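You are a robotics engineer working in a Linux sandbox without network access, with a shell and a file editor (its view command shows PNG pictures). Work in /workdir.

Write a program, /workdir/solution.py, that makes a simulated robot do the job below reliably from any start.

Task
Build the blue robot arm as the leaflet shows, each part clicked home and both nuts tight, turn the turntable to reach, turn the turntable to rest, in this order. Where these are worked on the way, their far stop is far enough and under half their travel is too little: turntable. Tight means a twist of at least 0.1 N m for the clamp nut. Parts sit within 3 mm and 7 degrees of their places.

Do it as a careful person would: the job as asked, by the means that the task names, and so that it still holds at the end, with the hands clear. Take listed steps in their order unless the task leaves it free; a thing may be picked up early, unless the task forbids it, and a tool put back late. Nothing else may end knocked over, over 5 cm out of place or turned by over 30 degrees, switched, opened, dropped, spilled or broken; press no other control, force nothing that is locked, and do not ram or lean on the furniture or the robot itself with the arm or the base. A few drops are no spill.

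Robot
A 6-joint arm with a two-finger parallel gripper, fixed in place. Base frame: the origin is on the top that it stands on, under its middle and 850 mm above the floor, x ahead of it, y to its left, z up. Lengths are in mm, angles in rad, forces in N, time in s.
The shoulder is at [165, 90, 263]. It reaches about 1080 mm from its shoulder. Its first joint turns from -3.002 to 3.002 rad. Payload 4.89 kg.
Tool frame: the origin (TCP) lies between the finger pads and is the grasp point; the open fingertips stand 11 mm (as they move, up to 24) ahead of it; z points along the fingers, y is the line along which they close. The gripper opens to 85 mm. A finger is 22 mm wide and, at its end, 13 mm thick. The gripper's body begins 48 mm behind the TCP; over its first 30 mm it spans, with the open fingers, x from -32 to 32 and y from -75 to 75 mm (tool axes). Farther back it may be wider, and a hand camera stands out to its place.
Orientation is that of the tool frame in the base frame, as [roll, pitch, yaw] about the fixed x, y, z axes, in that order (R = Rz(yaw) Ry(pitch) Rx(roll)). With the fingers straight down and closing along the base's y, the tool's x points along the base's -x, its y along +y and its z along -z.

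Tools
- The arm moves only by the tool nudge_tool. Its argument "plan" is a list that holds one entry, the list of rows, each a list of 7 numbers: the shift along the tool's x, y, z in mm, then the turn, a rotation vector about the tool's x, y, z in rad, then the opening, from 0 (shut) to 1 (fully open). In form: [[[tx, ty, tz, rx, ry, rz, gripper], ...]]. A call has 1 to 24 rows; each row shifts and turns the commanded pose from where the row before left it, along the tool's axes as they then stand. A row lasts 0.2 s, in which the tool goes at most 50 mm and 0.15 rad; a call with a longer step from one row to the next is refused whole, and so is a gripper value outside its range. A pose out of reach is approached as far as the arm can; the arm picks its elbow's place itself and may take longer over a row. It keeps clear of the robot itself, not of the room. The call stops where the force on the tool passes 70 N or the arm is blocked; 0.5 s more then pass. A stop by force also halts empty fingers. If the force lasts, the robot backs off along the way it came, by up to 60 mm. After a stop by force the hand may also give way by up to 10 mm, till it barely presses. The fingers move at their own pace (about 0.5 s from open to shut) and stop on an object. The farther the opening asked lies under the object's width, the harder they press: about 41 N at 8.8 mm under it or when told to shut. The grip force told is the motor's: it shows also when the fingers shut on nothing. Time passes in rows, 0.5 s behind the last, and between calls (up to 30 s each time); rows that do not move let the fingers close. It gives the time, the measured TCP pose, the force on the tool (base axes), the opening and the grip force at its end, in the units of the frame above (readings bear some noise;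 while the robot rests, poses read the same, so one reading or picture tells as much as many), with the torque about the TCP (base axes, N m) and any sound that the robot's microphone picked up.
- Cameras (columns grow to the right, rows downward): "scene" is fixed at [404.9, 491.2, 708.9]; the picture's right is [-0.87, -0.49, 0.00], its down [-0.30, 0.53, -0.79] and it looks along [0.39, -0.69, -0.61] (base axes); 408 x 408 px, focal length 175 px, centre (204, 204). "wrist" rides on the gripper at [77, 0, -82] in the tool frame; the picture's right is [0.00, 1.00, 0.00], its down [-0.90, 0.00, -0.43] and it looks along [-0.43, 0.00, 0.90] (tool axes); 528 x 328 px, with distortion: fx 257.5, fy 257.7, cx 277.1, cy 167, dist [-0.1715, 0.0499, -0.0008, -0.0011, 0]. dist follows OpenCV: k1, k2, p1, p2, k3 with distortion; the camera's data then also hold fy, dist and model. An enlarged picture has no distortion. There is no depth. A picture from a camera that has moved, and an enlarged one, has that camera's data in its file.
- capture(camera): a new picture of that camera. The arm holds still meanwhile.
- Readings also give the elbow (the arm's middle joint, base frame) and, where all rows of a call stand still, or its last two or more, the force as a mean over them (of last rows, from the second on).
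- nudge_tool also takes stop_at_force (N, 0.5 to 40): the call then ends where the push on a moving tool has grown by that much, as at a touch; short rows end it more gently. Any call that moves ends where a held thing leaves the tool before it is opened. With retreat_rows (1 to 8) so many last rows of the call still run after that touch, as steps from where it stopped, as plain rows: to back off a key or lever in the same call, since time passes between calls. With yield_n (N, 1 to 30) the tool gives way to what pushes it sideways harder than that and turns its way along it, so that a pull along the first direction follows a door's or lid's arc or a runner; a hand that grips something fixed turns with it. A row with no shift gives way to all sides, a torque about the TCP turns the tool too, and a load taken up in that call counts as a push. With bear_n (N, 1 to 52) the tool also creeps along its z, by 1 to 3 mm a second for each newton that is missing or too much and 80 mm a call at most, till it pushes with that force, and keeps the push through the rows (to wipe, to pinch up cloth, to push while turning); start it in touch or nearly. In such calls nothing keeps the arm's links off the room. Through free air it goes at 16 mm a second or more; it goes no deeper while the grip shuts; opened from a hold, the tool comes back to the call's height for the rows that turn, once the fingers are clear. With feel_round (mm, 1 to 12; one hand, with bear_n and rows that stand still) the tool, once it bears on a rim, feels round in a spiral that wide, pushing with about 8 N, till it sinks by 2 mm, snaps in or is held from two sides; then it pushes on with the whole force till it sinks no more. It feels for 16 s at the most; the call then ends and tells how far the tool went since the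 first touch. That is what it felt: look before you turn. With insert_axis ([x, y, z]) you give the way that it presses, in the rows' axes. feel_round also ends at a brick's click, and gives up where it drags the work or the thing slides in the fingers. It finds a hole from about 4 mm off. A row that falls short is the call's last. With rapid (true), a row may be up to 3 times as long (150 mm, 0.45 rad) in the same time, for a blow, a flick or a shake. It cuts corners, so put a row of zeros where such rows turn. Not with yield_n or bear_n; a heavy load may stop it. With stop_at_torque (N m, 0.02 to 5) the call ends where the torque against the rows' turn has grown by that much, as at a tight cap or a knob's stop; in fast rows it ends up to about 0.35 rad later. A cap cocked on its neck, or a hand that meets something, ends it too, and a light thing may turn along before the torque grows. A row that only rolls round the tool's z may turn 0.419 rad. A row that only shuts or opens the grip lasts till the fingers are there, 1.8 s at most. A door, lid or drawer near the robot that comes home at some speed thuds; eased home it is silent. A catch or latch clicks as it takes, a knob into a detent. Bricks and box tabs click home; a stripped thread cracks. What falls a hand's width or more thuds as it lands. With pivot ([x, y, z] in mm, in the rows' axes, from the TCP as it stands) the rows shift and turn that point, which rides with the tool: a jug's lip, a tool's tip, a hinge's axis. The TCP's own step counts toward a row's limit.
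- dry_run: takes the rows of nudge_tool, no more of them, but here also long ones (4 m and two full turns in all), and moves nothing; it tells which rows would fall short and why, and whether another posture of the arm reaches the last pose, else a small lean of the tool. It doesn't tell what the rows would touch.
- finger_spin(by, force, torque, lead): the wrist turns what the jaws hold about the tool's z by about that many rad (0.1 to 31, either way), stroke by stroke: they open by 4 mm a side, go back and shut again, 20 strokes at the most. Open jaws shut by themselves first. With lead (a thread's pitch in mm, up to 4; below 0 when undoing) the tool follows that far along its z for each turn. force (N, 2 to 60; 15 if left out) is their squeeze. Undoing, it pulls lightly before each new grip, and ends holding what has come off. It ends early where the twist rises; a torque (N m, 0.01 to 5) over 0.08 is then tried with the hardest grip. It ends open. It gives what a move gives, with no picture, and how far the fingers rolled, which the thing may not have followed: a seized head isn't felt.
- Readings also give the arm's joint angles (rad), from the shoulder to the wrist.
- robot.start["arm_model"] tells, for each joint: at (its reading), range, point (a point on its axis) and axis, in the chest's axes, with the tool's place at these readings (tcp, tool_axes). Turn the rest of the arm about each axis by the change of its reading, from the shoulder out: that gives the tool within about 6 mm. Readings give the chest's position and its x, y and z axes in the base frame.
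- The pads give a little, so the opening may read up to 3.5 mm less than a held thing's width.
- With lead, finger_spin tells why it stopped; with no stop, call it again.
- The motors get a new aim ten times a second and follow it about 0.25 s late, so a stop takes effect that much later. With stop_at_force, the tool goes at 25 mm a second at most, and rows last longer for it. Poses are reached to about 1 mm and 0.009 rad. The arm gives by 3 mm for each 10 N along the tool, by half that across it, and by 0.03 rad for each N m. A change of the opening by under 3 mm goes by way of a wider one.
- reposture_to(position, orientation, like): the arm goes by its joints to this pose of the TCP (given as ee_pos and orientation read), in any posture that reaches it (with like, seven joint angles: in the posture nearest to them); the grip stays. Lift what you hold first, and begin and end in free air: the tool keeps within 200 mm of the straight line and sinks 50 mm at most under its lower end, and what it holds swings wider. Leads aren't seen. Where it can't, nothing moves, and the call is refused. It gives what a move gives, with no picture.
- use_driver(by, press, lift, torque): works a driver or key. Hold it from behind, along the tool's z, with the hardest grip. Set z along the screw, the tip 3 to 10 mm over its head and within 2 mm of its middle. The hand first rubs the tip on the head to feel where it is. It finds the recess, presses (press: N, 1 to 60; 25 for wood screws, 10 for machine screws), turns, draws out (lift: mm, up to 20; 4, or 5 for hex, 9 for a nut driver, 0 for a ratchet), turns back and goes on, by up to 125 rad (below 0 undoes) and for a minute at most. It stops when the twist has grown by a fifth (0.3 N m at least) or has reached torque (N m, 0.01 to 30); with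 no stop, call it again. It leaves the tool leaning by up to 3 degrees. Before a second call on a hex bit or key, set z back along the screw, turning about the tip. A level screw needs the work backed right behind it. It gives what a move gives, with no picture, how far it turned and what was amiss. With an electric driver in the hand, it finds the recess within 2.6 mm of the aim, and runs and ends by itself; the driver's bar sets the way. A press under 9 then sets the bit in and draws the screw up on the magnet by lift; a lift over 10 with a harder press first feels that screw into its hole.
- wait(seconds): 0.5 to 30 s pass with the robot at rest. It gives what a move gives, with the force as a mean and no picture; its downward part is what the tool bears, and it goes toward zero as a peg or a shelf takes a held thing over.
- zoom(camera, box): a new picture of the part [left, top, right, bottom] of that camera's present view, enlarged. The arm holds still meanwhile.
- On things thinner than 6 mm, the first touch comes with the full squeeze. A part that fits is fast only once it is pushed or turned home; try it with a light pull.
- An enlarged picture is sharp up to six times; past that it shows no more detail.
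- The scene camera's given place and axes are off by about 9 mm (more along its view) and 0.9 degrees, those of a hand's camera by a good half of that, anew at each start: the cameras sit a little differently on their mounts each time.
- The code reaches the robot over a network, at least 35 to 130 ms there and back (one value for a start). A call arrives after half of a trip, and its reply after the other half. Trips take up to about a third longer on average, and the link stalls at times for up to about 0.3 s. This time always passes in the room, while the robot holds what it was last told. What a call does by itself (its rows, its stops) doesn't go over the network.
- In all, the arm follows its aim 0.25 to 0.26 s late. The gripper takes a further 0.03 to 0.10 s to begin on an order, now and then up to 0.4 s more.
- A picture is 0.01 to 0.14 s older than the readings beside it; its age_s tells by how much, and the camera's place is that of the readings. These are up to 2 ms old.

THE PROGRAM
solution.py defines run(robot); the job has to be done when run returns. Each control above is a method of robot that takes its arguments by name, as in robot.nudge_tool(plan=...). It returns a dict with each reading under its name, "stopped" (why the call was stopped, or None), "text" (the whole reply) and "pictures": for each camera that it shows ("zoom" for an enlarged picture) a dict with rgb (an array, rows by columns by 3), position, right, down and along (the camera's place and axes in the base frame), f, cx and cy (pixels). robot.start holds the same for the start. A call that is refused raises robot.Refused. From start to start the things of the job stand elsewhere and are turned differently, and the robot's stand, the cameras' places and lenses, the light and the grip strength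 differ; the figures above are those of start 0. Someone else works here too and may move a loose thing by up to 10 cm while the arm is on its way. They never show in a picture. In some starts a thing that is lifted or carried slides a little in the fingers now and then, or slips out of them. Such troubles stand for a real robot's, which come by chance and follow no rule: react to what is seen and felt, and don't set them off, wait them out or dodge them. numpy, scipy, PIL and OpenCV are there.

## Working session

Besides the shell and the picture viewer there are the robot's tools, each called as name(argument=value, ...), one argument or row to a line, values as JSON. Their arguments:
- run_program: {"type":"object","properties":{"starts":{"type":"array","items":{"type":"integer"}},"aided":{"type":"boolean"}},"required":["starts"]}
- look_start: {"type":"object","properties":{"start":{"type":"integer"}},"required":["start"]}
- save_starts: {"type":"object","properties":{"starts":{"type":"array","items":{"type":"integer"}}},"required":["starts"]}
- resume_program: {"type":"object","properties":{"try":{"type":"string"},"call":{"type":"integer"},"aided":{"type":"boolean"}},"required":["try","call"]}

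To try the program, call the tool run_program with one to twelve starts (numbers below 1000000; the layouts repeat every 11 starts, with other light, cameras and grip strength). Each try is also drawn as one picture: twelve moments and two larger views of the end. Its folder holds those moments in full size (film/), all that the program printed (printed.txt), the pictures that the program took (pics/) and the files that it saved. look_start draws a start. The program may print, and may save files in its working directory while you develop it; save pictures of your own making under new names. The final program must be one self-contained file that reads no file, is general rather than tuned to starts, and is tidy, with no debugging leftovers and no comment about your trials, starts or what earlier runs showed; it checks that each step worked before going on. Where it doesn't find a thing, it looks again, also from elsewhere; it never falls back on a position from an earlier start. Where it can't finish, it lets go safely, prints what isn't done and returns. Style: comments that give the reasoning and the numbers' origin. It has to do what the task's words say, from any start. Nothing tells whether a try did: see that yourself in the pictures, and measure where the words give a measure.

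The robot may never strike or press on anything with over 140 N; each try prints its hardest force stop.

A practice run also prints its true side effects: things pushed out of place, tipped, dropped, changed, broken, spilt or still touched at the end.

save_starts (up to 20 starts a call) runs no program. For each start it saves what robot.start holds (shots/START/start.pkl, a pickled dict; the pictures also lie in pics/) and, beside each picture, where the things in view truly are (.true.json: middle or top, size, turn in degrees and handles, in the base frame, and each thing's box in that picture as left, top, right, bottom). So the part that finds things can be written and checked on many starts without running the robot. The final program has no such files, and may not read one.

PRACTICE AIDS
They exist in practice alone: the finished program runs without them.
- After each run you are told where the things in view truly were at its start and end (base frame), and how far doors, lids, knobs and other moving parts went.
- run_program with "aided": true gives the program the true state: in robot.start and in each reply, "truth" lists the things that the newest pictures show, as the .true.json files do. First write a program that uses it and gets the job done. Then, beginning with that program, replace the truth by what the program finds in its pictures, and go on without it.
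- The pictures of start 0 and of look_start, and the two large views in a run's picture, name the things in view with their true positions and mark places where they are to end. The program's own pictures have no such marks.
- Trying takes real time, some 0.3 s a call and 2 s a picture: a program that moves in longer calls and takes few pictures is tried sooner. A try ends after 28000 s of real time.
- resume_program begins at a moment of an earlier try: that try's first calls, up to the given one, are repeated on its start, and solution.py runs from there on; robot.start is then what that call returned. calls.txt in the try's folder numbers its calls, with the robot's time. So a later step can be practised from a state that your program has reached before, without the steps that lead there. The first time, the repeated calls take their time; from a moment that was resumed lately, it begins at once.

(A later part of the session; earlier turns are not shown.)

```bash
cd /workdir && ls && wc -l solution.py && cat mk.sh && cp solution.py /tmp/sol_check.py && ./mk.sh && cmp solution.py /tmp/sol_check.py && echo same && diff -r src src_039 | head
```

```text
all.png
all4.sh
an1.py
an2.py
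body.pkl
cal.pkl
calib0.py
det0.png
det1.png
det10.png
det2.png
det3.png
det4.png
det5.png
det6.png
det7.png
det8.png
det9.png
dev_fit.py
dev_fit1.py
dev_fit2.py
dev_models.py
dev_ortho.py
dv.py
e1.py
e2.py
e3.py
e4.py
e5.py
e6.py
e7.py
ed.py
err0.pkl
err5.pkl
errs.py
fit1.pkl
fit2.pkl
lib.py
lib_pre.py
log.txt
m.png
m1.png
m2.png
m3.png
mc
mc2
mc3
mk.sh
mont.py
o1.txt
o2.txt
ov.py
ov_bar.png
ov_base.png
ov_battery.png
ov_board.png
ov_clawservo.png
ov_clip.png
ov_elbow.png
ov_finger.png
ov_forearm.png
ov_nut.png
ov_plate.png
ov_shoulder.png
ov_table.png
ov_upper.png
pick.py
pics
pr.sh
pre.py
runs
scene0.pkl
scene1.pkl
scene10.pkl
scene2.pkl
scene3.pkl
scene4.pkl
scene5.pkl
scene6.pkl
scene7.pkl
scene8.pkl
scene9.pkl
sh2.py
sheet.py
shots
show_all.py
solution.py
src
src_018
src_021
src_025
src_029
src_030
src_034
src_035
src_036
src_036pre
src_038
src_039
start0
t1.py
t10.py
t11.py
t12.py
t13.py
t14.py
t15.py
t16.py
t17.py
t18.py
t19.py
t2.py
t20.py
t21.py
t22.pkl
t22.py
t23.py
t24.py
t25.py
t26.py
t27.py
t28.py
t29.py
t3.py
t30.py
t31.py
t32.py
t33.py
t34.py
t35.py
t36.py
t37.py
t38.py
t39.py
t4.py
t40.py
t41.py
t42.py
t43.py
t44.py
t45.py
t46.py
t47.py
t5.py
t50.py
t51.py
t52.py
t53.py
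t54.py
t55.py
t56.py
t57.py
t58.py
t6.py
t7.py
t8.py
t9.py
tidy1.py
tidy2.py
x1.py
x2.py
x3.py
x_base.py
x_body.py
x_common.py
x_drag.py
x_drop.py
x_drop2.py
x_far.py
x_log.py
x_nut.py
x_stale.py
xc.py
xc2.py
2542 solution.py
#!/bin/bash
# lib.py = all modules; solution.py = lib + given main
cd /workdir; cat src/*.py > lib.py
if [ -n "$1" ]; then cat lib.py "$@" > solution.py; else cp lib.py solution.py; fi
same
```

run_program(
  starts=[104,105,106,107,108,109,110,111,112,113,114,115],
)

```text
start 104: the program ran to its end; ended at 1384 s after 755 calls; force stops 0; side effects: none; picture: runs/039_start104/film.png
truly, at the start (base frame, mm): robot arm base middle [885.0, 205.0, 31.0], turned 0.0 degrees; clamp bar middle [1030.0, 37.0, 4.0], turned 98.0 degrees; control board middle [896.0, 52.0, 18.0], turned 88.0 degrees; battery pack middle [927.0, -17.0, 19.0], turned 38.0 degrees; shoulder servo middle [574.0, 106.0, 25.0], turned 32.0 degrees; clamp nut middle [482.0, 123.0, 7.0], turned 177.0 degrees; upper arm middle [670.0, 117.0, 23.0], turned -54.0 degrees; elbow servo middle [700.0, -16.0, 26.0], turned -65.0 degrees; servo clip middle [447.0, 41.0, 13.0], turned -170.0 degrees; forearm middle [697.0, -97.0, 20.0], turned 175.0 degrees; claw plate middle [793.0, 76.0, 19.0], turned 163.0 degrees; claw servo middle [807.0, -4.0, 23.0], turned -46.0 degrees; claw finger middle [525.0, -13.0, 14.0], turned -70.0 degrees; claw finger middle [805.0, -52.0, 14.0], turned 0.0 degrees; turntable middle [869.0, 208.0, 68.0], turned to 0.0 degrees (shut 0.0, open 120.0); robot arm leaflet middle [657.0, 402.0, 133.0], turned 0.0 degrees
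truly, at the end (base frame, mm): robot arm base middle [885.0, 205.0, 31.0], turned 0.0 degrees; clamp bar middle [868.0, 221.0, 93.0], turned 180.0 degrees; control board middle [968.0, 184.0, 26.0], turned 0.0 degrees; battery pack middle [966.0, 238.0, 22.0], turned 0.0 degrees; shoulder servo middle [869.0, 207.0, 88.0], turned 0.0 degrees; clamp nut middle [835.0, 221.0, 104.0], turned 28.0 degrees; clamp nut middle [903.0, 221.0, 104.0], turned -171.0 degrees; upper arm middle [848.0, 198.0, 145.0], turned 1.0 degrees; elbow servo middle [846.0, 193.0, 209.0], turned 0.0 degrees; servo clip middle [846.0, 207.0, 199.0], turned 0.0 degrees; forearm middle [788.0, 175.0, 228.0], turned 0.0 degrees; claw plate middle [711.0, 175.0, 242.0], turned 0.0 degrees; claw servo middle [711.0, 175.0, 251.0], turned 0.0 degrees; claw finger middle [659.0, 192.0, 242.0], turned 0.0 degrees; claw finger middle [659.0, 158.0, 242.0], turned 0.0 degrees; turntable middle [869.0, 208.0, 68.0], turned to 0.0 degrees (shut 0.0, open 120.0)
truly, parts that move: turntable turns from 0 (shut) to 120 (open) degrees: 0 at the start, 0 to 120 on the way, 0 at the end; servo angle dial turns from -90 (shut) to 90 (open) degrees: -0 at the start, -0 to -0 on the way, -0 at the end
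clamp bar: the fingers shut to 0 mm on it, not to 16
The arm is built, and was turned to REACH and to REST.

start 105: the program ran to its end; ended at 1293 s after 695 calls; force stops 0; side effects: none; picture: runs/039_start105/film.png
truly, at the start (base frame, mm): robot arm base middle [959.0, 208.0, 31.0], turned -2.0 degrees; clamp bar middle [486.0, 129.0, 4.0], turned -40.0 degrees; control board middle [908.0, 88.0, 18.0], turned -145.0 degrees; battery pack middle [899.0, -88.0, 18.0], turned -49.0 degrees; shoulder servo middle [594.0, 83.0, 27.0], turned -51.0 degrees; clamp nut middle [516.0, 24.0, 15.0], turned 14.0 degrees; upper arm middle [714.0, -48.0, 27.0], turned -24.0 degrees; elbow servo middle [437.0, 13.0, 18.0], turned 30.0 degrees; servo clip middle [410.0, -50.0, 13.0], turned 177.0 degrees; forearm middle [628.0, -50.0, 28.0], turned 176.0 degrees; claw plate middle [812.0, 52.0, 19.0], turned 90.0 degrees; claw servo middle [694.0, -102.0, 15.0], turned 50.0 degrees; claw finger middle [922.0, -21.0, 14.0], turned 7.0 degrees; claw finger middle [805.0, -52.0, 14.0], turned 0.0 degrees; turntable middle [943.0, 212.0, 68.0], turned to 0.0 degrees (shut 0.0, open 120.0)
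truly, at the end (base frame, mm): robot arm base middle [914.0, 199.0, 31.0], turned -1.0 degrees; clamp bar middle [899.0, 215.0, 93.0], turned -1.0 degrees; control board middle [997.0, 175.0, 26.0], turned -1.0 degrees; battery pack middle [997.0, 229.0, 22.0], turned -1.0 degrees; shoulder servo middle [898.0, 201.0, 88.0], turned -1.0 degrees; clamp nut middle [865.0, 216.0, 104.0], turned -53.0 degrees; clamp nut middle [933.0, 214.0, 104.0], turned 168.0 degrees; upper arm middle [878.0, 193.0, 145.0], turned -2.0 degrees; elbow servo middle [876.0, 187.0, 209.0], turned -2.0 degrees; servo clip middle [876.0, 202.0, 199.0], turned -2.0 degrees; forearm middle [817.0, 172.0, 228.0], turned -2.0 degrees; claw plate middle [741.0, 175.0, 242.0], turned -3.0 degrees; claw servo middle [740.0, 175.0, 251.0], turned -2.0 degrees; claw finger middle [689.0, 195.0, 242.0], turned -3.0 degrees; claw finger middle [688.0, 161.0, 242.0], turned -2.0 degrees; turntable middle [899.0, 202.0, 68.0], turned to 0.0 degrees (shut 0.0, open 120.0)
truly, parts that move: turntable turns from 0 (shut) to 120 (open) degrees: 0 at the start, 0 to 120 on the way, 0 at the end; servo tester switch turns from -12 (shut) to 12 (open) degrees: -12 at the start, -12 to -12 on the way, -12 at the end
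clamp bar: it no longer lies where it did
The arm is built, and was turned to REACH and to REST.

start 106: the program ran to its end; ended at 1514 s after 759 calls; force stops 0; side effects: none; picture: runs/039_start106/film.png
truly, at the start (base frame, mm): robot arm base middle [867.0, 200.0, 31.0], turned -3.0 degrees; clamp bar middle [858.0, 41.0, 9.0], turned -179.0 degrees; control board middle [965.0, 53.0, 10.0], turned 121.0 degrees; battery pack middle [619.0, -89.0, 18.0], turned 79.0 degrees; shoulder servo middle [519.0, 128.0, 19.0], turned 85.0 degrees; clamp nut middle [798.0, 4.0, 15.0], turned 179.0 degrees; upper arm middle [421.0, 69.0, 27.0], turned 110.0 degrees; elbow servo middle [358.0, -35.0, 18.0], turned -103.0 degrees; servo clip middle [555.0, -46.0, 21.0], turned 121.0 degrees; forearm middle [719.0, -85.0, 28.0], turned -164.0 degrees; claw plate middle [712.0, 56.0, 19.0], turned 3.0 degrees; claw servo middle [459.0, -100.0, 15.0], turned -61.0 degrees; claw finger middle [722.0, 0.0, 14.0], turned 179.0 degrees; claw finger middle [604.0, 105.0, 10.0], turned -167.0 degrees; turntable middle [851.0, 204.0, 68.0], turned to 0.0 degrees (shut 0.0, open 120.0); plywood parts board middle [610.0, 5.0, 12.0], turned 0.0 degrees
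truly, at the end (base frame, mm): robot arm base middle [866.0, 200.0, 31.0], turned -3.0 degrees; clamp bar middle [852.0, 217.0, 93.0], turned 177.0 degrees; control board middle [948.0, 173.0, 26.0], turned -3.0 degrees; battery pack middle [950.0, 227.0, 21.0], turned -4.0 degrees; shoulder servo middle [850.0, 203.0, 88.0], turned -3.0 degrees; clamp nut middle [817.0, 219.0, 104.0], turned -6.0 degrees; clamp nut middle [885.0, 215.0, 104.0], turned 169.0 degrees; upper arm middle [830.0, 196.0, 145.0], turned -4.0 degrees; elbow servo middle [828.0, 190.0, 209.0], turned -4.0 degrees; servo clip middle [829.0, 205.0, 199.0], turned 176.0 degrees; forearm middle [769.0, 177.0, 228.0], turned -4.0 degrees; claw plate middle [692.0, 182.0, 242.0], turned -4.0 degrees; claw servo middle [692.0, 182.0, 251.0], turned -4.0 degrees; claw finger middle [641.0, 203.0, 242.0], turned -5.0 degrees; claw finger middle [639.0, 168.0, 242.0], turned -4.0 degrees; turntable middle [851.0, 205.0, 68.0], turned to 0.0 degrees (shut 0.0, open 120.0)
truly, parts that move: turntable turns from 0 (shut) to 120 (open) degrees: 0 at the start, 0 to 120 on the way, 0 at the end; motors drawer slides from 0 (shut) to 118 (open) mm: 0 at the start, 0 to 0 on the way, 0 at the end
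battery pack: as it is held now, the fingers would be in the way
The arm is built, and was turned to REACH and to REST.

start 107: the program ran to its end; ended at 1389 s after 752 calls; force stops 0; side effects: none; picture: runs/039_start107/film.png
truly, at the start (base frame, mm): robot arm base middle [885.0, 205.0, 31.0], turned 0.0 degrees; clamp bar middle [562.0, -51.0, 12.0], turned -64.0 degrees; control board middle [877.0, 53.0, 18.0], turned 63.0 degrees; battery pack middle [962.0, 33.0, 15.0], turned 16.0 degrees; shoulder servo middle [575.0, 131.0, 19.0], turned 166.0 degrees; clamp nut middle [726.0, 52.0, 15.0], turned 46.0 degrees; clamp nut middle [995.0, 100.0, 7.0], turned -125.0 degrees; upper arm middle [685.0, 97.0, 27.0], turned -71.0 degrees; elbow servo middle [460.0, 131.0, 18.0], turned 163.0 degrees; servo clip middle [876.0, -69.0, 17.0], turned -112.0 degrees; forearm middle [429.0, -34.0, 20.0], turned -138.0 degrees; claw plate middle [1075.0, 20.0, 11.0], turned 25.0 degrees; claw servo middle [796.0, 93.0, 23.0], turned 43.0 degrees; claw finger middle [713.0, -58.0, 14.0], turned 0.0 degrees; claw finger middle [822.0, -67.0, 14.0], turned -114.0 degrees; turntable middle [869.0, 208.0, 68.0], turned to 0.0 degrees (shut 0.0, open 120.0)
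truly, at the end (base frame, mm): robot arm base middle [884.0, 205.0, 31.0], turned 0.0 degrees; clamp bar middle [868.0, 221.0, 93.0], turned -1.0 degrees; control board middle [967.0, 183.0, 26.0], turned 0.0 degrees; battery pack middle [966.0, 237.0, 22.0], turned 0.0 degrees; shoulder servo middle [868.0, 207.0, 88.0], turned 0.0 degrees; clamp nut middle [834.0, 221.0, 104.0], turned 26.0 degrees; clamp nut middle [902.0, 221.0, 104.0], turned 118.0 degrees; upper arm middle [848.0, 198.0, 145.0], turned 0.0 degrees; elbow servo middle [846.0, 193.0, 209.0], turned 0.0 degrees; servo clip middle [846.0, 207.0, 199.0], turned 180.0 degrees; forearm middle [788.0, 176.0, 228.0], turned -1.0 degrees; claw plate middle [711.0, 178.0, 242.0], turned -2.0 degrees; claw servo middle [711.0, 178.0, 251.0], turned -1.0 degrees; claw finger middle [659.0, 196.0, 242.0], turned -1.0 degrees; claw finger middle [659.0, 162.0, 242.0], turned -1.0 degrees; turntable middle [868.0, 208.0, 68.0], turned to 0.0 degrees (shut 0.0, open 120.0)
truly, parts that move: turntable turns from 0 (shut) to 120 (open) degrees: 0 at the start, 0 to 120 on the way, 0 at the end
upper arm: it slipped out of the fingers
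servo clip: it slipped out of the fingers
The arm is built, and was turned to REACH and to REST.

start 108: the program ran to its end; ended at 1624 s after 830 calls; force stops 0; side effects: none; picture: runs/039_start108/film.png
truly, at the start (base frame, mm): robot arm base middle [885.0, 205.0, 31.0], turned 0.0 degrees; clamp bar middle [703.0, 108.0, 10.0], turned 70.0 degrees; control board middle [1037.0, 71.0, 10.0], turned 175.0 degrees; battery pack middle [889.0, -93.0, 17.0], turned 43.0 degrees; shoulder servo middle [500.0, -73.0, 27.0], turned 164.0 degrees; clamp nut middle [463.0, 123.0, 7.0], turned 25.0 degrees; clamp nut middle [411.0, -20.0, 7.0], turned 136.0 degrees; upper arm middle [444.0, 58.0, 23.0], turned -119.0 degrees; elbow servo middle [601.0, -9.0, 26.0], turned -5.0 degrees; servo clip middle [758.0, -104.0, 13.0], turned -172.0 degrees; forearm middle [596.0, -109.0, 10.0], turned 152.0 degrees; claw plate middle [863.0, 44.0, 19.0], turned 88.0 degrees; claw servo middle [816.0, 112.0, 15.0], turned 81.0 degrees; claw finger middle [756.0, -3.0, 14.0], turned 4.0 degrees; claw finger middle [994.0, -52.0, 6.0], turned 140.0 degrees; turntable middle [869.0, 208.0, 68.0], turned to 0.0 degrees (shut 0.0, open 120.0)
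truly, at the end (base frame, mm): robot arm base middle [884.0, 206.0, 31.0], turned 0.0 degrees; clamp bar middle [869.0, 221.0, 93.0], turned -1.0 degrees; control board middle [967.0, 184.0, 26.0], turned 0.0 degrees; battery pack middle [966.0, 237.0, 22.0], turned 0.0 degrees; shoulder servo middle [868.0, 207.0, 88.0], turned 0.0 degrees; clamp nut middle [902.0, 222.0, 104.0], turned 5.0 degrees; clamp nut middle [834.0, 222.0, 104.0], turned 125.0 degrees; upper arm middle [849.0, 199.0, 145.0], turned -1.0 degrees; elbow servo middle [846.0, 193.0, 209.0], turned 0.0 degrees; servo clip middle [847.0, 208.0, 199.0], turned 0.0 degrees; forearm middle [788.0, 176.0, 228.0], turned -1.0 degrees; claw plate middle [711.0, 178.0, 242.0], turned -1.0 degrees; claw servo middle [711.0, 178.0, 251.0], turned -1.0 degrees; claw finger middle [659.0, 195.0, 242.0], turned -1.0 degrees; claw finger middle [659.0, 161.0, 242.0], turned -1.0 degrees; turntable middle [868.0, 209.0, 68.0], turned to 0.0 degrees (shut 0.0, open 120.0)
truly, parts that move: turntable turns from 0 (shut) to 120 (open) degrees: 0 at the start, 0 to 120 on the way, 0 at the end
control board: it no longer lies where it did
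forearm: as it is held now, the fingers would be in the way
forearm: it slipped out of the fingers
The arm is built, and was turned to REACH and to REST.

start 109: the program ran to its end; ended at 1561 s after 839 calls; force stops 0; side effects: none; picture: runs/039_start109/film.png
truly, at the start (base frame, mm): robot arm base middle [885.0, 205.0, 31.0], turned 0.0 degrees; clamp bar middle [415.0, 101.0, 4.0], turned 61.0 degrees; control board middle [896.0, 52.0, 18.0], turned 88.0 degrees; battery pack middle [909.0, -60.0, 19.0], turned -65.0 degrees; shoulder servo middle [515.0, 112.0, 23.0], turned 102.0 degrees; clamp nut middle [618.0, 29.0, 15.0], turned 132.0 degrees; clamp nut middle [466.0, -59.0, 8.0], turned -84.0 degrees; upper arm middle [521.0, -11.0, 27.0], turned -45.0 degrees; elbow servo middle [419.0, -20.0, 18.0], turned -21.0 degrees; servo clip middle [723.0, 127.0, 13.0], turned 21.0 degrees; forearm middle [726.0, -52.0, 28.0], turned 55.0 degrees; claw plate middle [820.0, -14.0, 19.0], turned -100.0 degrees; claw finger middle [805.0, 105.0, 10.0], turned 177.0 degrees; turntable middle [869.0, 208.0, 68.0], turned to 0.0 degrees (shut 0.0, open 120.0); sweep button middle [292.0, 187.0, 33.0], slid to -0.0 (shut 0.0, open 3.0); plywood parts board middle [710.0, 5.0, 12.0], turned 0.0 degrees
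truly, at the end (base frame, mm): robot arm base middle [884.0, 205.0, 31.0], turned 0.0 degrees; clamp bar middle [869.0, 221.0, 93.0], turned 0.0 degrees; control board middle [967.0, 183.0, 26.0], turned 0.0 degrees; battery pack middle [966.0, 237.0, 21.0], turned 0.0 degrees; shoulder servo middle [868.0, 207.0, 88.0], turned 0.0 degrees; clamp nut middle [834.0, 221.0, 104.0], turned 114.0 degrees; clamp nut middle [902.0, 221.0, 104.0], turned 108.0 degrees; upper arm middle [848.0, 198.0, 145.0], turned 0.0 degrees; elbow servo middle [846.0, 193.0, 209.0], turned 0.0 degrees; servo clip middle [846.0, 207.0, 199.0], turned -1.0 degrees; forearm middle [788.0, 175.0, 228.0], turned 0.0 degrees; claw plate middle [711.0, 176.0, 242.0], turned -1.0 degrees; claw servo middle [711.0, 176.0, 251.0], turned -1.0 degrees; claw finger middle [659.0, 194.0, 242.0], turned 0.0 degrees; claw finger middle [659.0, 160.0, 242.0], turned -1.0 degrees; turntable middle [868.0, 208.0, 68.0], turned to 0.0 degrees (shut 0.0, open 120.0)
truly, parts that move: turntable turns from 0 (shut) to 120 (open) degrees: 0 at the start, 0 to 120 on the way, 0 at the end; sweep button slides from 0 (shut) to 3 (open) mm: -0 at the start, -0 to -0 on the way, -0 at the end; proto drawer slides from 0 (shut) to 118 (open) mm: 0 at the start, 0 to 0 on the way, 0 at the end; fifth-lowest-row far-right drawer slides from 0 (shut) to 118 (open) mm: 4 at the start, 4 to 4 on the way, 4 at the end; servo angle dial turns from -90 (shut) to 90 (open) degrees: -0 at the start, -0 to -0 on the way, -0 at the end; motors drawer slides from 0 (shut) to 118 (open) mm: 0 at the start, 0 to 0 on the way, 0 at the end
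claw servo: it slipped out of the fingers
green claw finger: as it is held now, the fingers would be in the way
The arm is built, and was turned to REACH and to REST.

start 110: the program ran to its end; ended at 1280 s after 678 calls; force stops 0; side effects: none; picture: runs/039_start110/film.png
truly, at the start (base frame, mm): robot arm base middle [885.0, 205.0, 31.0], turned 0.0 degrees; clamp bar middle [700.0, 71.0, 12.0], turned -3.0 degrees; control board middle [996.0, 20.0, 10.0], turned -62.0 degrees; battery pack middle [919.0, -79.0, 19.0], turned 81.0 degrees; shoulder servo middle [604.0, 106.0, 24.0], turned -144.0 degrees; clamp nut middle [1074.0, -26.0, 7.0], turned -64.0 degrees; clamp nut middle [541.0, 5.0, 15.0], turned 59.0 degrees; upper arm middle [486.0, 73.0, 25.0], turned 153.0 degrees; elbow servo middle [601.0, -9.0, 26.0], turned -5.0 degrees; servo clip middle [467.0, -48.0, 17.0], turned 9.0 degrees; forearm middle [661.0, -100.0, 20.0], turned 179.0 degrees; claw plate middle [812.0, 56.0, 19.0], turned 3.0 degrees; claw servo middle [707.0, 113.0, 15.0], turned -156.0 degrees; claw finger middle [809.0, -78.0, 14.0], turned 131.0 degrees; claw finger middle [744.0, -17.0, 14.0], turned -4.0 degrees; turntable middle [869.0, 208.0, 68.0], turned to 0.0 degrees (shut 0.0, open 120.0)
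truly, at the end (base frame, mm): robot arm base middle [884.0, 205.0, 31.0], turned 0.0 degrees; clamp bar middle [868.0, 221.0, 93.0], turned 0.0 degrees; control board middle [967.0, 183.0, 26.0], turned 0.0 degrees; battery pack middle [966.0, 237.0, 21.0], turned 0.0 degrees; shoulder servo middle [868.0, 207.0, 88.0], turned 0.0 degrees; clamp nut middle [902.0, 221.0, 104.0], turned -160.0 degrees; clamp nut middle [834.0, 221.0, 104.0], turned 51.0 degrees; upper arm middle [848.0, 198.0, 145.0], turned -1.0 degrees; elbow servo middle [846.0, 193.0, 209.0], turned 0.0 degrees; servo clip middle [846.0, 207.0, 199.0], turned 179.0 degrees; forearm middle [788.0, 176.0, 228.0], turned -1.0 degrees; claw plate middle [711.0, 178.0, 242.0], turned -1.0 degrees; claw servo middle [711.0, 178.0, 251.0], turned -2.0 degrees; claw finger middle [659.0, 196.0, 242.0], turned 0.0 degrees; claw finger middle [658.0, 162.0, 242.0], turned -2.0 degrees; turntable middle [868.0, 208.0, 68.0], turned to 0.0 degrees (shut 0.0, open 120.0)
truly, parts that move: turntable turns from 0 (shut) to 120 (open) degrees: 0 at the start, 0 to 120 on the way, 0 at the end
The arm is built, and was turned to REACH and to REST.

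start 111: the program ran to its end; ended at 1782 s after 983 calls; force stops 0; side effects: none; picture: runs/039_start111/film.png
truly, at the start (base frame, mm): robot arm base middle [771.0, -481.0, 31.0], turned -45.0 degrees; clamp bar middle [785.0, -751.0, 4.0], turned -66.0 degrees; control board middle [737.0, -609.0, 10.0], turned 165.0 degrees; battery pack middle [565.0, -559.0, 19.0], turned 1.0 degrees; shoulder servo middle [486.0, -330.0, 24.0], turned -15.0 degrees; clamp nut middle [645.0, -616.0, 15.0], turned 176.0 degrees; clamp nut middle [482.0, -534.0, 15.0], turned 172.0 degrees; upper arm middle [317.0, -308.0, 19.0], turned -70.0 degrees; elbow servo middle [363.0, -204.0, 18.0], turned 167.0 degrees; servo clip middle [268.0, -263.0, 13.0], turned -83.0 degrees; forearm middle [380.0, -513.0, 26.0], turned 157.0 degrees; claw plate middle [563.0, -437.0, 19.0], turned 170.0 degrees; claw servo middle [473.0, -621.0, 15.0], turned -166.0 degrees; claw finger middle [359.0, -365.0, 14.0], turned 122.0 degrees; claw finger middle [605.0, -666.0, 14.0], turned -110.0 degrees; turntable middle [762.0, -467.0, 68.0], turned to 0.0 degrees (shut 0.0, open 120.0)
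truly, at the end (base frame, mm): robot arm base middle [771.0, -479.0, 31.0], turned -45.0 degrees; clamp bar middle [769.0, -457.0, 93.0], turned -45.0 degrees; control board middle [814.0, -553.0, 26.0], turned -45.0 degrees; battery pack middle [851.0, -514.0, 21.0], turned -45.0 degrees; shoulder servo middle [760.0, -467.0, 88.0], turned -45.0 degrees; clamp nut middle [746.0, -433.0, 104.0], turned -176.0 degrees; clamp nut middle [795.0, -481.0, 104.0], turned 157.0 degrees; upper arm middle [740.0, -459.0, 145.0], turned -45.0 degrees; elbow servo middle [735.0, -461.0, 209.0], turned -45.0 degrees; servo clip middle [745.0, -451.0, 199.0], turned -45.0 degrees; forearm middle [681.0, -433.0, 228.0], turned -44.0 degrees; claw plate middle [626.0, -380.0, 242.0], turned -44.0 degrees; claw servo middle [626.0, -380.0, 251.0], turned -44.0 degrees; claw finger middle [600.0, -331.0, 242.0], turned -45.0 degrees; claw finger middle [576.0, -356.0, 242.0], turned -44.0 degrees; turntable middle [761.0, -466.0, 68.0], turned to 0.0 degrees (shut 0.0, open 120.0)
truly, parts that move: turntable turns from 0 (shut) to 120 (open) degrees: 0 at the start, 0 to 120 on the way, 0 at the end
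clamp bar: it no longer lies where it did
claw plate: it slipped out of the fingers
claw plate: it slipped out of the fingers
claw servo: it slipped out of the fingers
claw servo: the fingers shut to 35 mm on it, not to 32
The arm is built, and was turned to REACH and to REST.

start 112: the program ran to its end; ended at 1288 s after 661 calls; force stops 0; side effects: none; picture: runs/039_start112/film.png
truly, at the start (base frame, mm): robot arm base middle [885.0, 205.0, 31.0], turned 0.0 degrees; clamp bar middle [447.0, -101.0, 4.0], turned -5.0 degrees; control board middle [914.0, 78.0, 18.0], turned -80.0 degrees; battery pack middle [861.0, -67.0, 19.0], turned 19.0 degrees; shoulder servo middle [426.0, 126.0, 19.0], turned 71.0 degrees; clamp nut middle [592.0, -109.0, 7.0], turned -123.0 degrees; upper arm middle [521.0, 110.0, 23.0], turned 91.0 degrees; elbow servo middle [584.0, 62.0, 26.0], turned -168.0 degrees; servo clip middle [666.0, 127.0, 13.0], turned -2.0 degrees; forearm middle [505.0, -35.0, 28.0], turned -30.0 degrees; claw plate middle [830.0, 70.0, 19.0], turned 148.0 degrees; claw servo middle [683.0, 40.0, 23.0], turned 179.0 degrees; claw finger middle [696.0, -15.0, 14.0], turned 24.0 degrees; claw finger middle [735.0, 118.0, 11.0], turned 83.0 degrees; turntable middle [869.0, 208.0, 68.0], turned to 0.0 degrees (shut 0.0, open 120.0); relays drawer middle [441.0, 619.0, 307.0], slid to 0.0 (shut 0.0, open 118.0)
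truly, at the end (base frame, mm): robot arm base middle [884.0, 206.0, 31.0], turned 0.0 degrees; clamp bar middle [867.0, 222.0, 93.0], turned 0.0 degrees; control board middle [967.0, 184.0, 26.0], turned 0.0 degrees; battery pack middle [966.0, 238.0, 22.0], turned 0.0 degrees; shoulder servo middle [868.0, 207.0, 88.0], turned 0.0 degrees; clamp nut middle [834.0, 221.0, 104.0], turned 132.0 degrees; clamp nut middle [902.0, 222.0, 104.0], turned -77.0 degrees; upper arm middle [848.0, 199.0, 145.0], turned 0.0 degrees; elbow servo middle [846.0, 193.0, 209.0], turned 0.0 degrees; servo clip middle [846.0, 208.0, 199.0], turned 0.0 degrees; forearm middle [788.0, 176.0, 228.0], turned -1.0 degrees; claw plate middle [711.0, 177.0, 242.0], turned -1.0 degrees; claw servo middle [711.0, 177.0, 251.0], turned -1.0 degrees; claw finger middle [659.0, 195.0, 242.0], turned -1.0 degrees; claw finger middle [659.0, 160.0, 242.0], turned -1.0 degrees; turntable middle [868.0, 209.0, 68.0], turned to 0.0 degrees (shut 0.0, open 120.0)
truly, parts that move: turntable turns from 0 (shut) to 120 (open) degrees: 0 at the start, 0 to 120 on the way, 0 at the end; relays drawer slides from 0 (shut) to 118 (open) mm: 0 at the start, 0 to 0 on the way, 0 at the end; sweep button slides from 0 (shut) to 3 (open) mm: -0 at the start, -0 to -0 on the way, -0 at the end
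The arm is built, and was turned to REACH and to REST.

start 113: the program ran to its end; ended at 1470 s after 754 calls; force stops 0; side effects: none; picture: runs/039_start113/film.png
truly, at the start (base frame, mm): robot arm base middle [771.0, -481.0, 31.0], turned -45.0 degrees; clamp bar middle [552.0, -410.0, 11.0], turned 29.0 degrees; control board middle [595.0, -583.0, 18.0], turned 61.0 degrees; battery pack middle [567.0, -658.0, 19.0], turned 131.0 degrees; shoulder servo middle [476.0, -607.0, 25.0], turned 137.0 degrees; clamp nut middle [533.0, -507.0, 15.0], turned 121.0 degrees; upper arm middle [352.0, -327.0, 25.0], turned -2.0 degrees; elbow servo middle [490.0, -346.0, 24.0], turned 173.0 degrees; servo clip middle [494.0, -472.0, 21.0], turned 35.0 degrees; forearm middle [372.0, -434.0, 28.0], turned 62.0 degrees; claw plate middle [835.0, -706.0, 11.0], turned 170.0 degrees; claw servo middle [614.0, -436.0, 15.0], turned -63.0 degrees; claw finger middle [735.0, -653.0, 6.0], turned -55.0 degrees; claw finger middle [664.0, -537.0, 14.0], turned 177.0 degrees; turntable middle [762.0, -467.0, 68.0], turned to 0.0 degrees (shut 0.0, open 120.0); robot arm leaflet middle [745.0, -152.0, 133.0], turned -49.0 degrees
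truly, at the end (base frame, mm): robot arm base middle [771.0, -479.0, 31.0], turned -45.0 degrees; clamp bar middle [770.0, -457.0, 93.0], turned -45.0 degrees; control board middle [814.0, -553.0, 26.0], turned -45.0 degrees; battery pack middle [852.0, -514.0, 22.0], turned -44.0 degrees; shoulder servo middle [761.0, -467.0, 88.0], turned -45.0 degrees; clamp nut middle [747.0, -433.0, 104.0], turned 116.0 degrees; clamp nut middle [795.0, -481.0, 104.0], turned -20.0 degrees; upper arm middle [740.0, -459.0, 145.0], turned -45.0 degrees; elbow servo middle [735.0, -461.0, 209.0], turned -45.0 degrees; servo clip middle [745.0, -451.0, 199.0], turned 134.0 degrees; forearm middle [681.0, -433.0, 228.0], turned -45.0 degrees; claw plate middle [627.0, -378.0, 242.0], turned -45.0 degrees; claw servo middle [627.0, -378.0, 251.0], turned -45.0 degrees; claw finger middle [602.0, -330.0, 242.0], turned -45.0 degrees; claw finger middle [578.0, -354.0, 242.0], turned -45.0 degrees; turntable middle [762.0, -466.0, 68.0], turned to 0.0 degrees (shut 0.0, open 120.0)
truly, parts that move: turntable turns from 0 (shut) to 120 (open) degrees: 0 at the start, 0 to 120 on the way, 0 at the end; boards drawer slides from 0 (shut) to 118 (open) mm: 0 at the start, 0 to 0 on the way, 0 at the end; fifth-lowest-row far-right drawer slides from 0 (shut) to 118 (open) mm: 4 at the start, 4 to 4 on the way, 4 at the end; servo angle dial turns from -90 (shut) to 90 (open) degrees: -0 at the start, -0 to -0 on the way, -0 at the end
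The arm is built, and was turned to REACH and to REST.

start 114: the program ran to its end; ended at 1612 s after 939 calls; force stops 0; side effects: none; picture: runs/039_start114/film.png
truly, at the start (base frame, mm): robot arm base middle [885.0, 205.0, 31.0], turned 0.0 degrees; clamp bar middle [719.0, 1.0, 12.0], turned -143.0 degrees; control board middle [674.0, 128.0, 10.0], turned 13.0 degrees; battery pack middle [1052.0, -49.0, 11.0], turned -68.0 degrees; shoulder servo middle [811.0, -84.0, 27.0], turned -88.0 degrees; clamp nut middle [474.0, 12.0, 7.0], turned 162.0 degrees; clamp nut middle [748.0, -110.0, 7.0], turned -57.0 degrees; upper arm middle [459.0, 78.0, 23.0], turned 79.0 degrees; elbow servo middle [418.0, 21.0, 18.0], turned -163.0 degrees; servo clip middle [568.0, -16.0, 21.0], turned -152.0 degrees; forearm middle [632.0, -118.0, 7.0], turned -165.0 degrees; claw plate middle [1022.0, 65.0, 11.0], turned -161.0 degrees; claw servo middle [803.0, 9.0, 23.0], turned 121.0 degrees; claw finger middle [974.0, -27.0, 6.0], turned -7.0 degrees; claw finger middle [848.0, 71.0, 14.0], turned 73.0 degrees; turntable middle [869.0, 208.0, 68.0], turned to 0.0 degrees (shut 0.0, open 120.0)
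truly, at the end (base frame, mm): robot arm base middle [884.0, 206.0, 31.0], turned 0.0 degrees; clamp bar middle [868.0, 222.0, 93.0], turned 180.0 degrees; control board middle [967.0, 184.0, 26.0], turned 1.0 degrees; battery pack middle [966.0, 238.0, 22.0], turned 0.0 degrees; shoulder servo middle [868.0, 207.0, 88.0], turned 0.0 degrees; clamp nut middle [834.0, 221.0, 104.0], turned 136.0 degrees; clamp nut middle [902.0, 222.0, 104.0], turned -15.0 degrees; upper arm middle [848.0, 199.0, 145.0], turned -1.0 degrees; elbow servo middle [846.0, 193.0, 209.0], turned 0.0 degrees; servo clip middle [846.0, 208.0, 199.0], turned -1.0 degrees; forearm middle [788.0, 176.0, 228.0], turned 0.0 degrees; claw plate middle [711.0, 176.0, 242.0], turned -1.0 degrees; claw servo middle [711.0, 176.0, 251.0], turned 1.0 degrees; claw finger middle [659.0, 193.0, 242.0], turned 0.0 degrees; claw finger middle [659.0, 159.0, 242.0], turned 0.0 degrees; turntable middle [868.0, 209.0, 68.0], turned to 0.0 degrees (shut 0.0, open 120.0)
truly, parts that move: turntable turns from 0 (shut) to 120 (open) degrees: 0 at the start, 0 to 120 on the way, 0 at the end
battery pack: it slipped out of the fingers
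elbow servo: it slipped out of the fingers
servo clip: it slipped out of the fingers
forearm: it slipped out of the fingers
green claw finger: it slipped out of the fingers
The arm is built, and was turned to REACH and to REST.

start 115: the program ran to its end; ended at 1407 s after 801 calls; force stops 0; side effects: none; picture: runs/039_start115/film.png
truly, at the start (base frame, mm): robot arm base middle [885.0, 205.0, 31.0], turned 0.0 degrees; clamp bar middle [1030.0, 37.0, 4.0], turned 98.0 degrees; control board middle [896.0, 52.0, 18.0], turned 88.0 degrees; battery pack middle [927.0, -17.0, 19.0], turned 38.0 degrees; shoulder servo middle [574.0, 106.0, 25.0], turned 32.0 degrees; clamp nut middle [859.0, -95.0, 7.0], turned -144.0 degrees; clamp nut middle [482.0, 123.0, 7.0], turned 177.0 degrees; upper arm middle [670.0, 117.0, 23.0], turned -54.0 degrees; elbow servo middle [700.0, -16.0, 26.0], turned -65.0 degrees; servo clip middle [447.0, 41.0, 13.0], turned -170.0 degrees; forearm middle [697.0, -97.0, 20.0], turned 175.0 degrees; claw plate middle [793.0, 76.0, 19.0], turned 163.0 degrees; claw servo middle [807.0, -4.0, 23.0], turned -46.0 degrees; claw finger middle [525.0, -13.0, 14.0], turned -70.0 degrees; claw finger middle [805.0, -52.0, 14.0], turned 0.0 degrees; turntable middle [869.0, 208.0, 68.0], turned to 0.0 degrees (shut 0.0, open 120.0)
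truly, at the end (base frame, mm): robot arm base middle [885.0, 206.0, 31.0], turned 0.0 degrees; clamp bar middle [869.0, 222.0, 93.0], turned 180.0 degrees; control board middle [968.0, 184.0, 26.0], turned 0.0 degrees; battery pack middle [967.0, 238.0, 21.0], turned 0.0 degrees; shoulder servo middle [869.0, 207.0, 88.0], turned 0.0 degrees; clamp nut middle [903.0, 222.0, 104.0], turned 22.0 degrees; clamp nut middle [835.0, 222.0, 104.0], turned -172.0 degrees; upper arm middle [848.0, 199.0, 145.0], turned 0.0 degrees; elbow servo middle [846.0, 193.0, 209.0], turned 0.0 degrees; servo clip middle [846.0, 208.0, 199.0], turned 0.0 degrees; forearm middle [788.0, 176.0, 228.0], turned -1.0 degrees; claw plate middle [711.0, 177.0, 242.0], turned -1.0 degrees; claw servo middle [711.0, 177.0, 251.0], turned 0.0 degrees; claw finger middle [659.0, 195.0, 242.0], turned 0.0 degrees; claw finger middle [659.0, 161.0, 242.0], turned -1.0 degrees; turntable middle [869.0, 209.0, 68.0], turned to 0.0 degrees (shut 0.0, open 120.0)
truly, parts that move: turntable turns from 0 (shut) to 120 (open) degrees: 0 at the start, 0 to 120 on the way, 0 at the end
clamp bar: the fingers shut to 0 mm on it, not to 16
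left clamp nut: it has slid too far in the fingers to be spun
The arm is built, and was turned to REACH and to REST.
```

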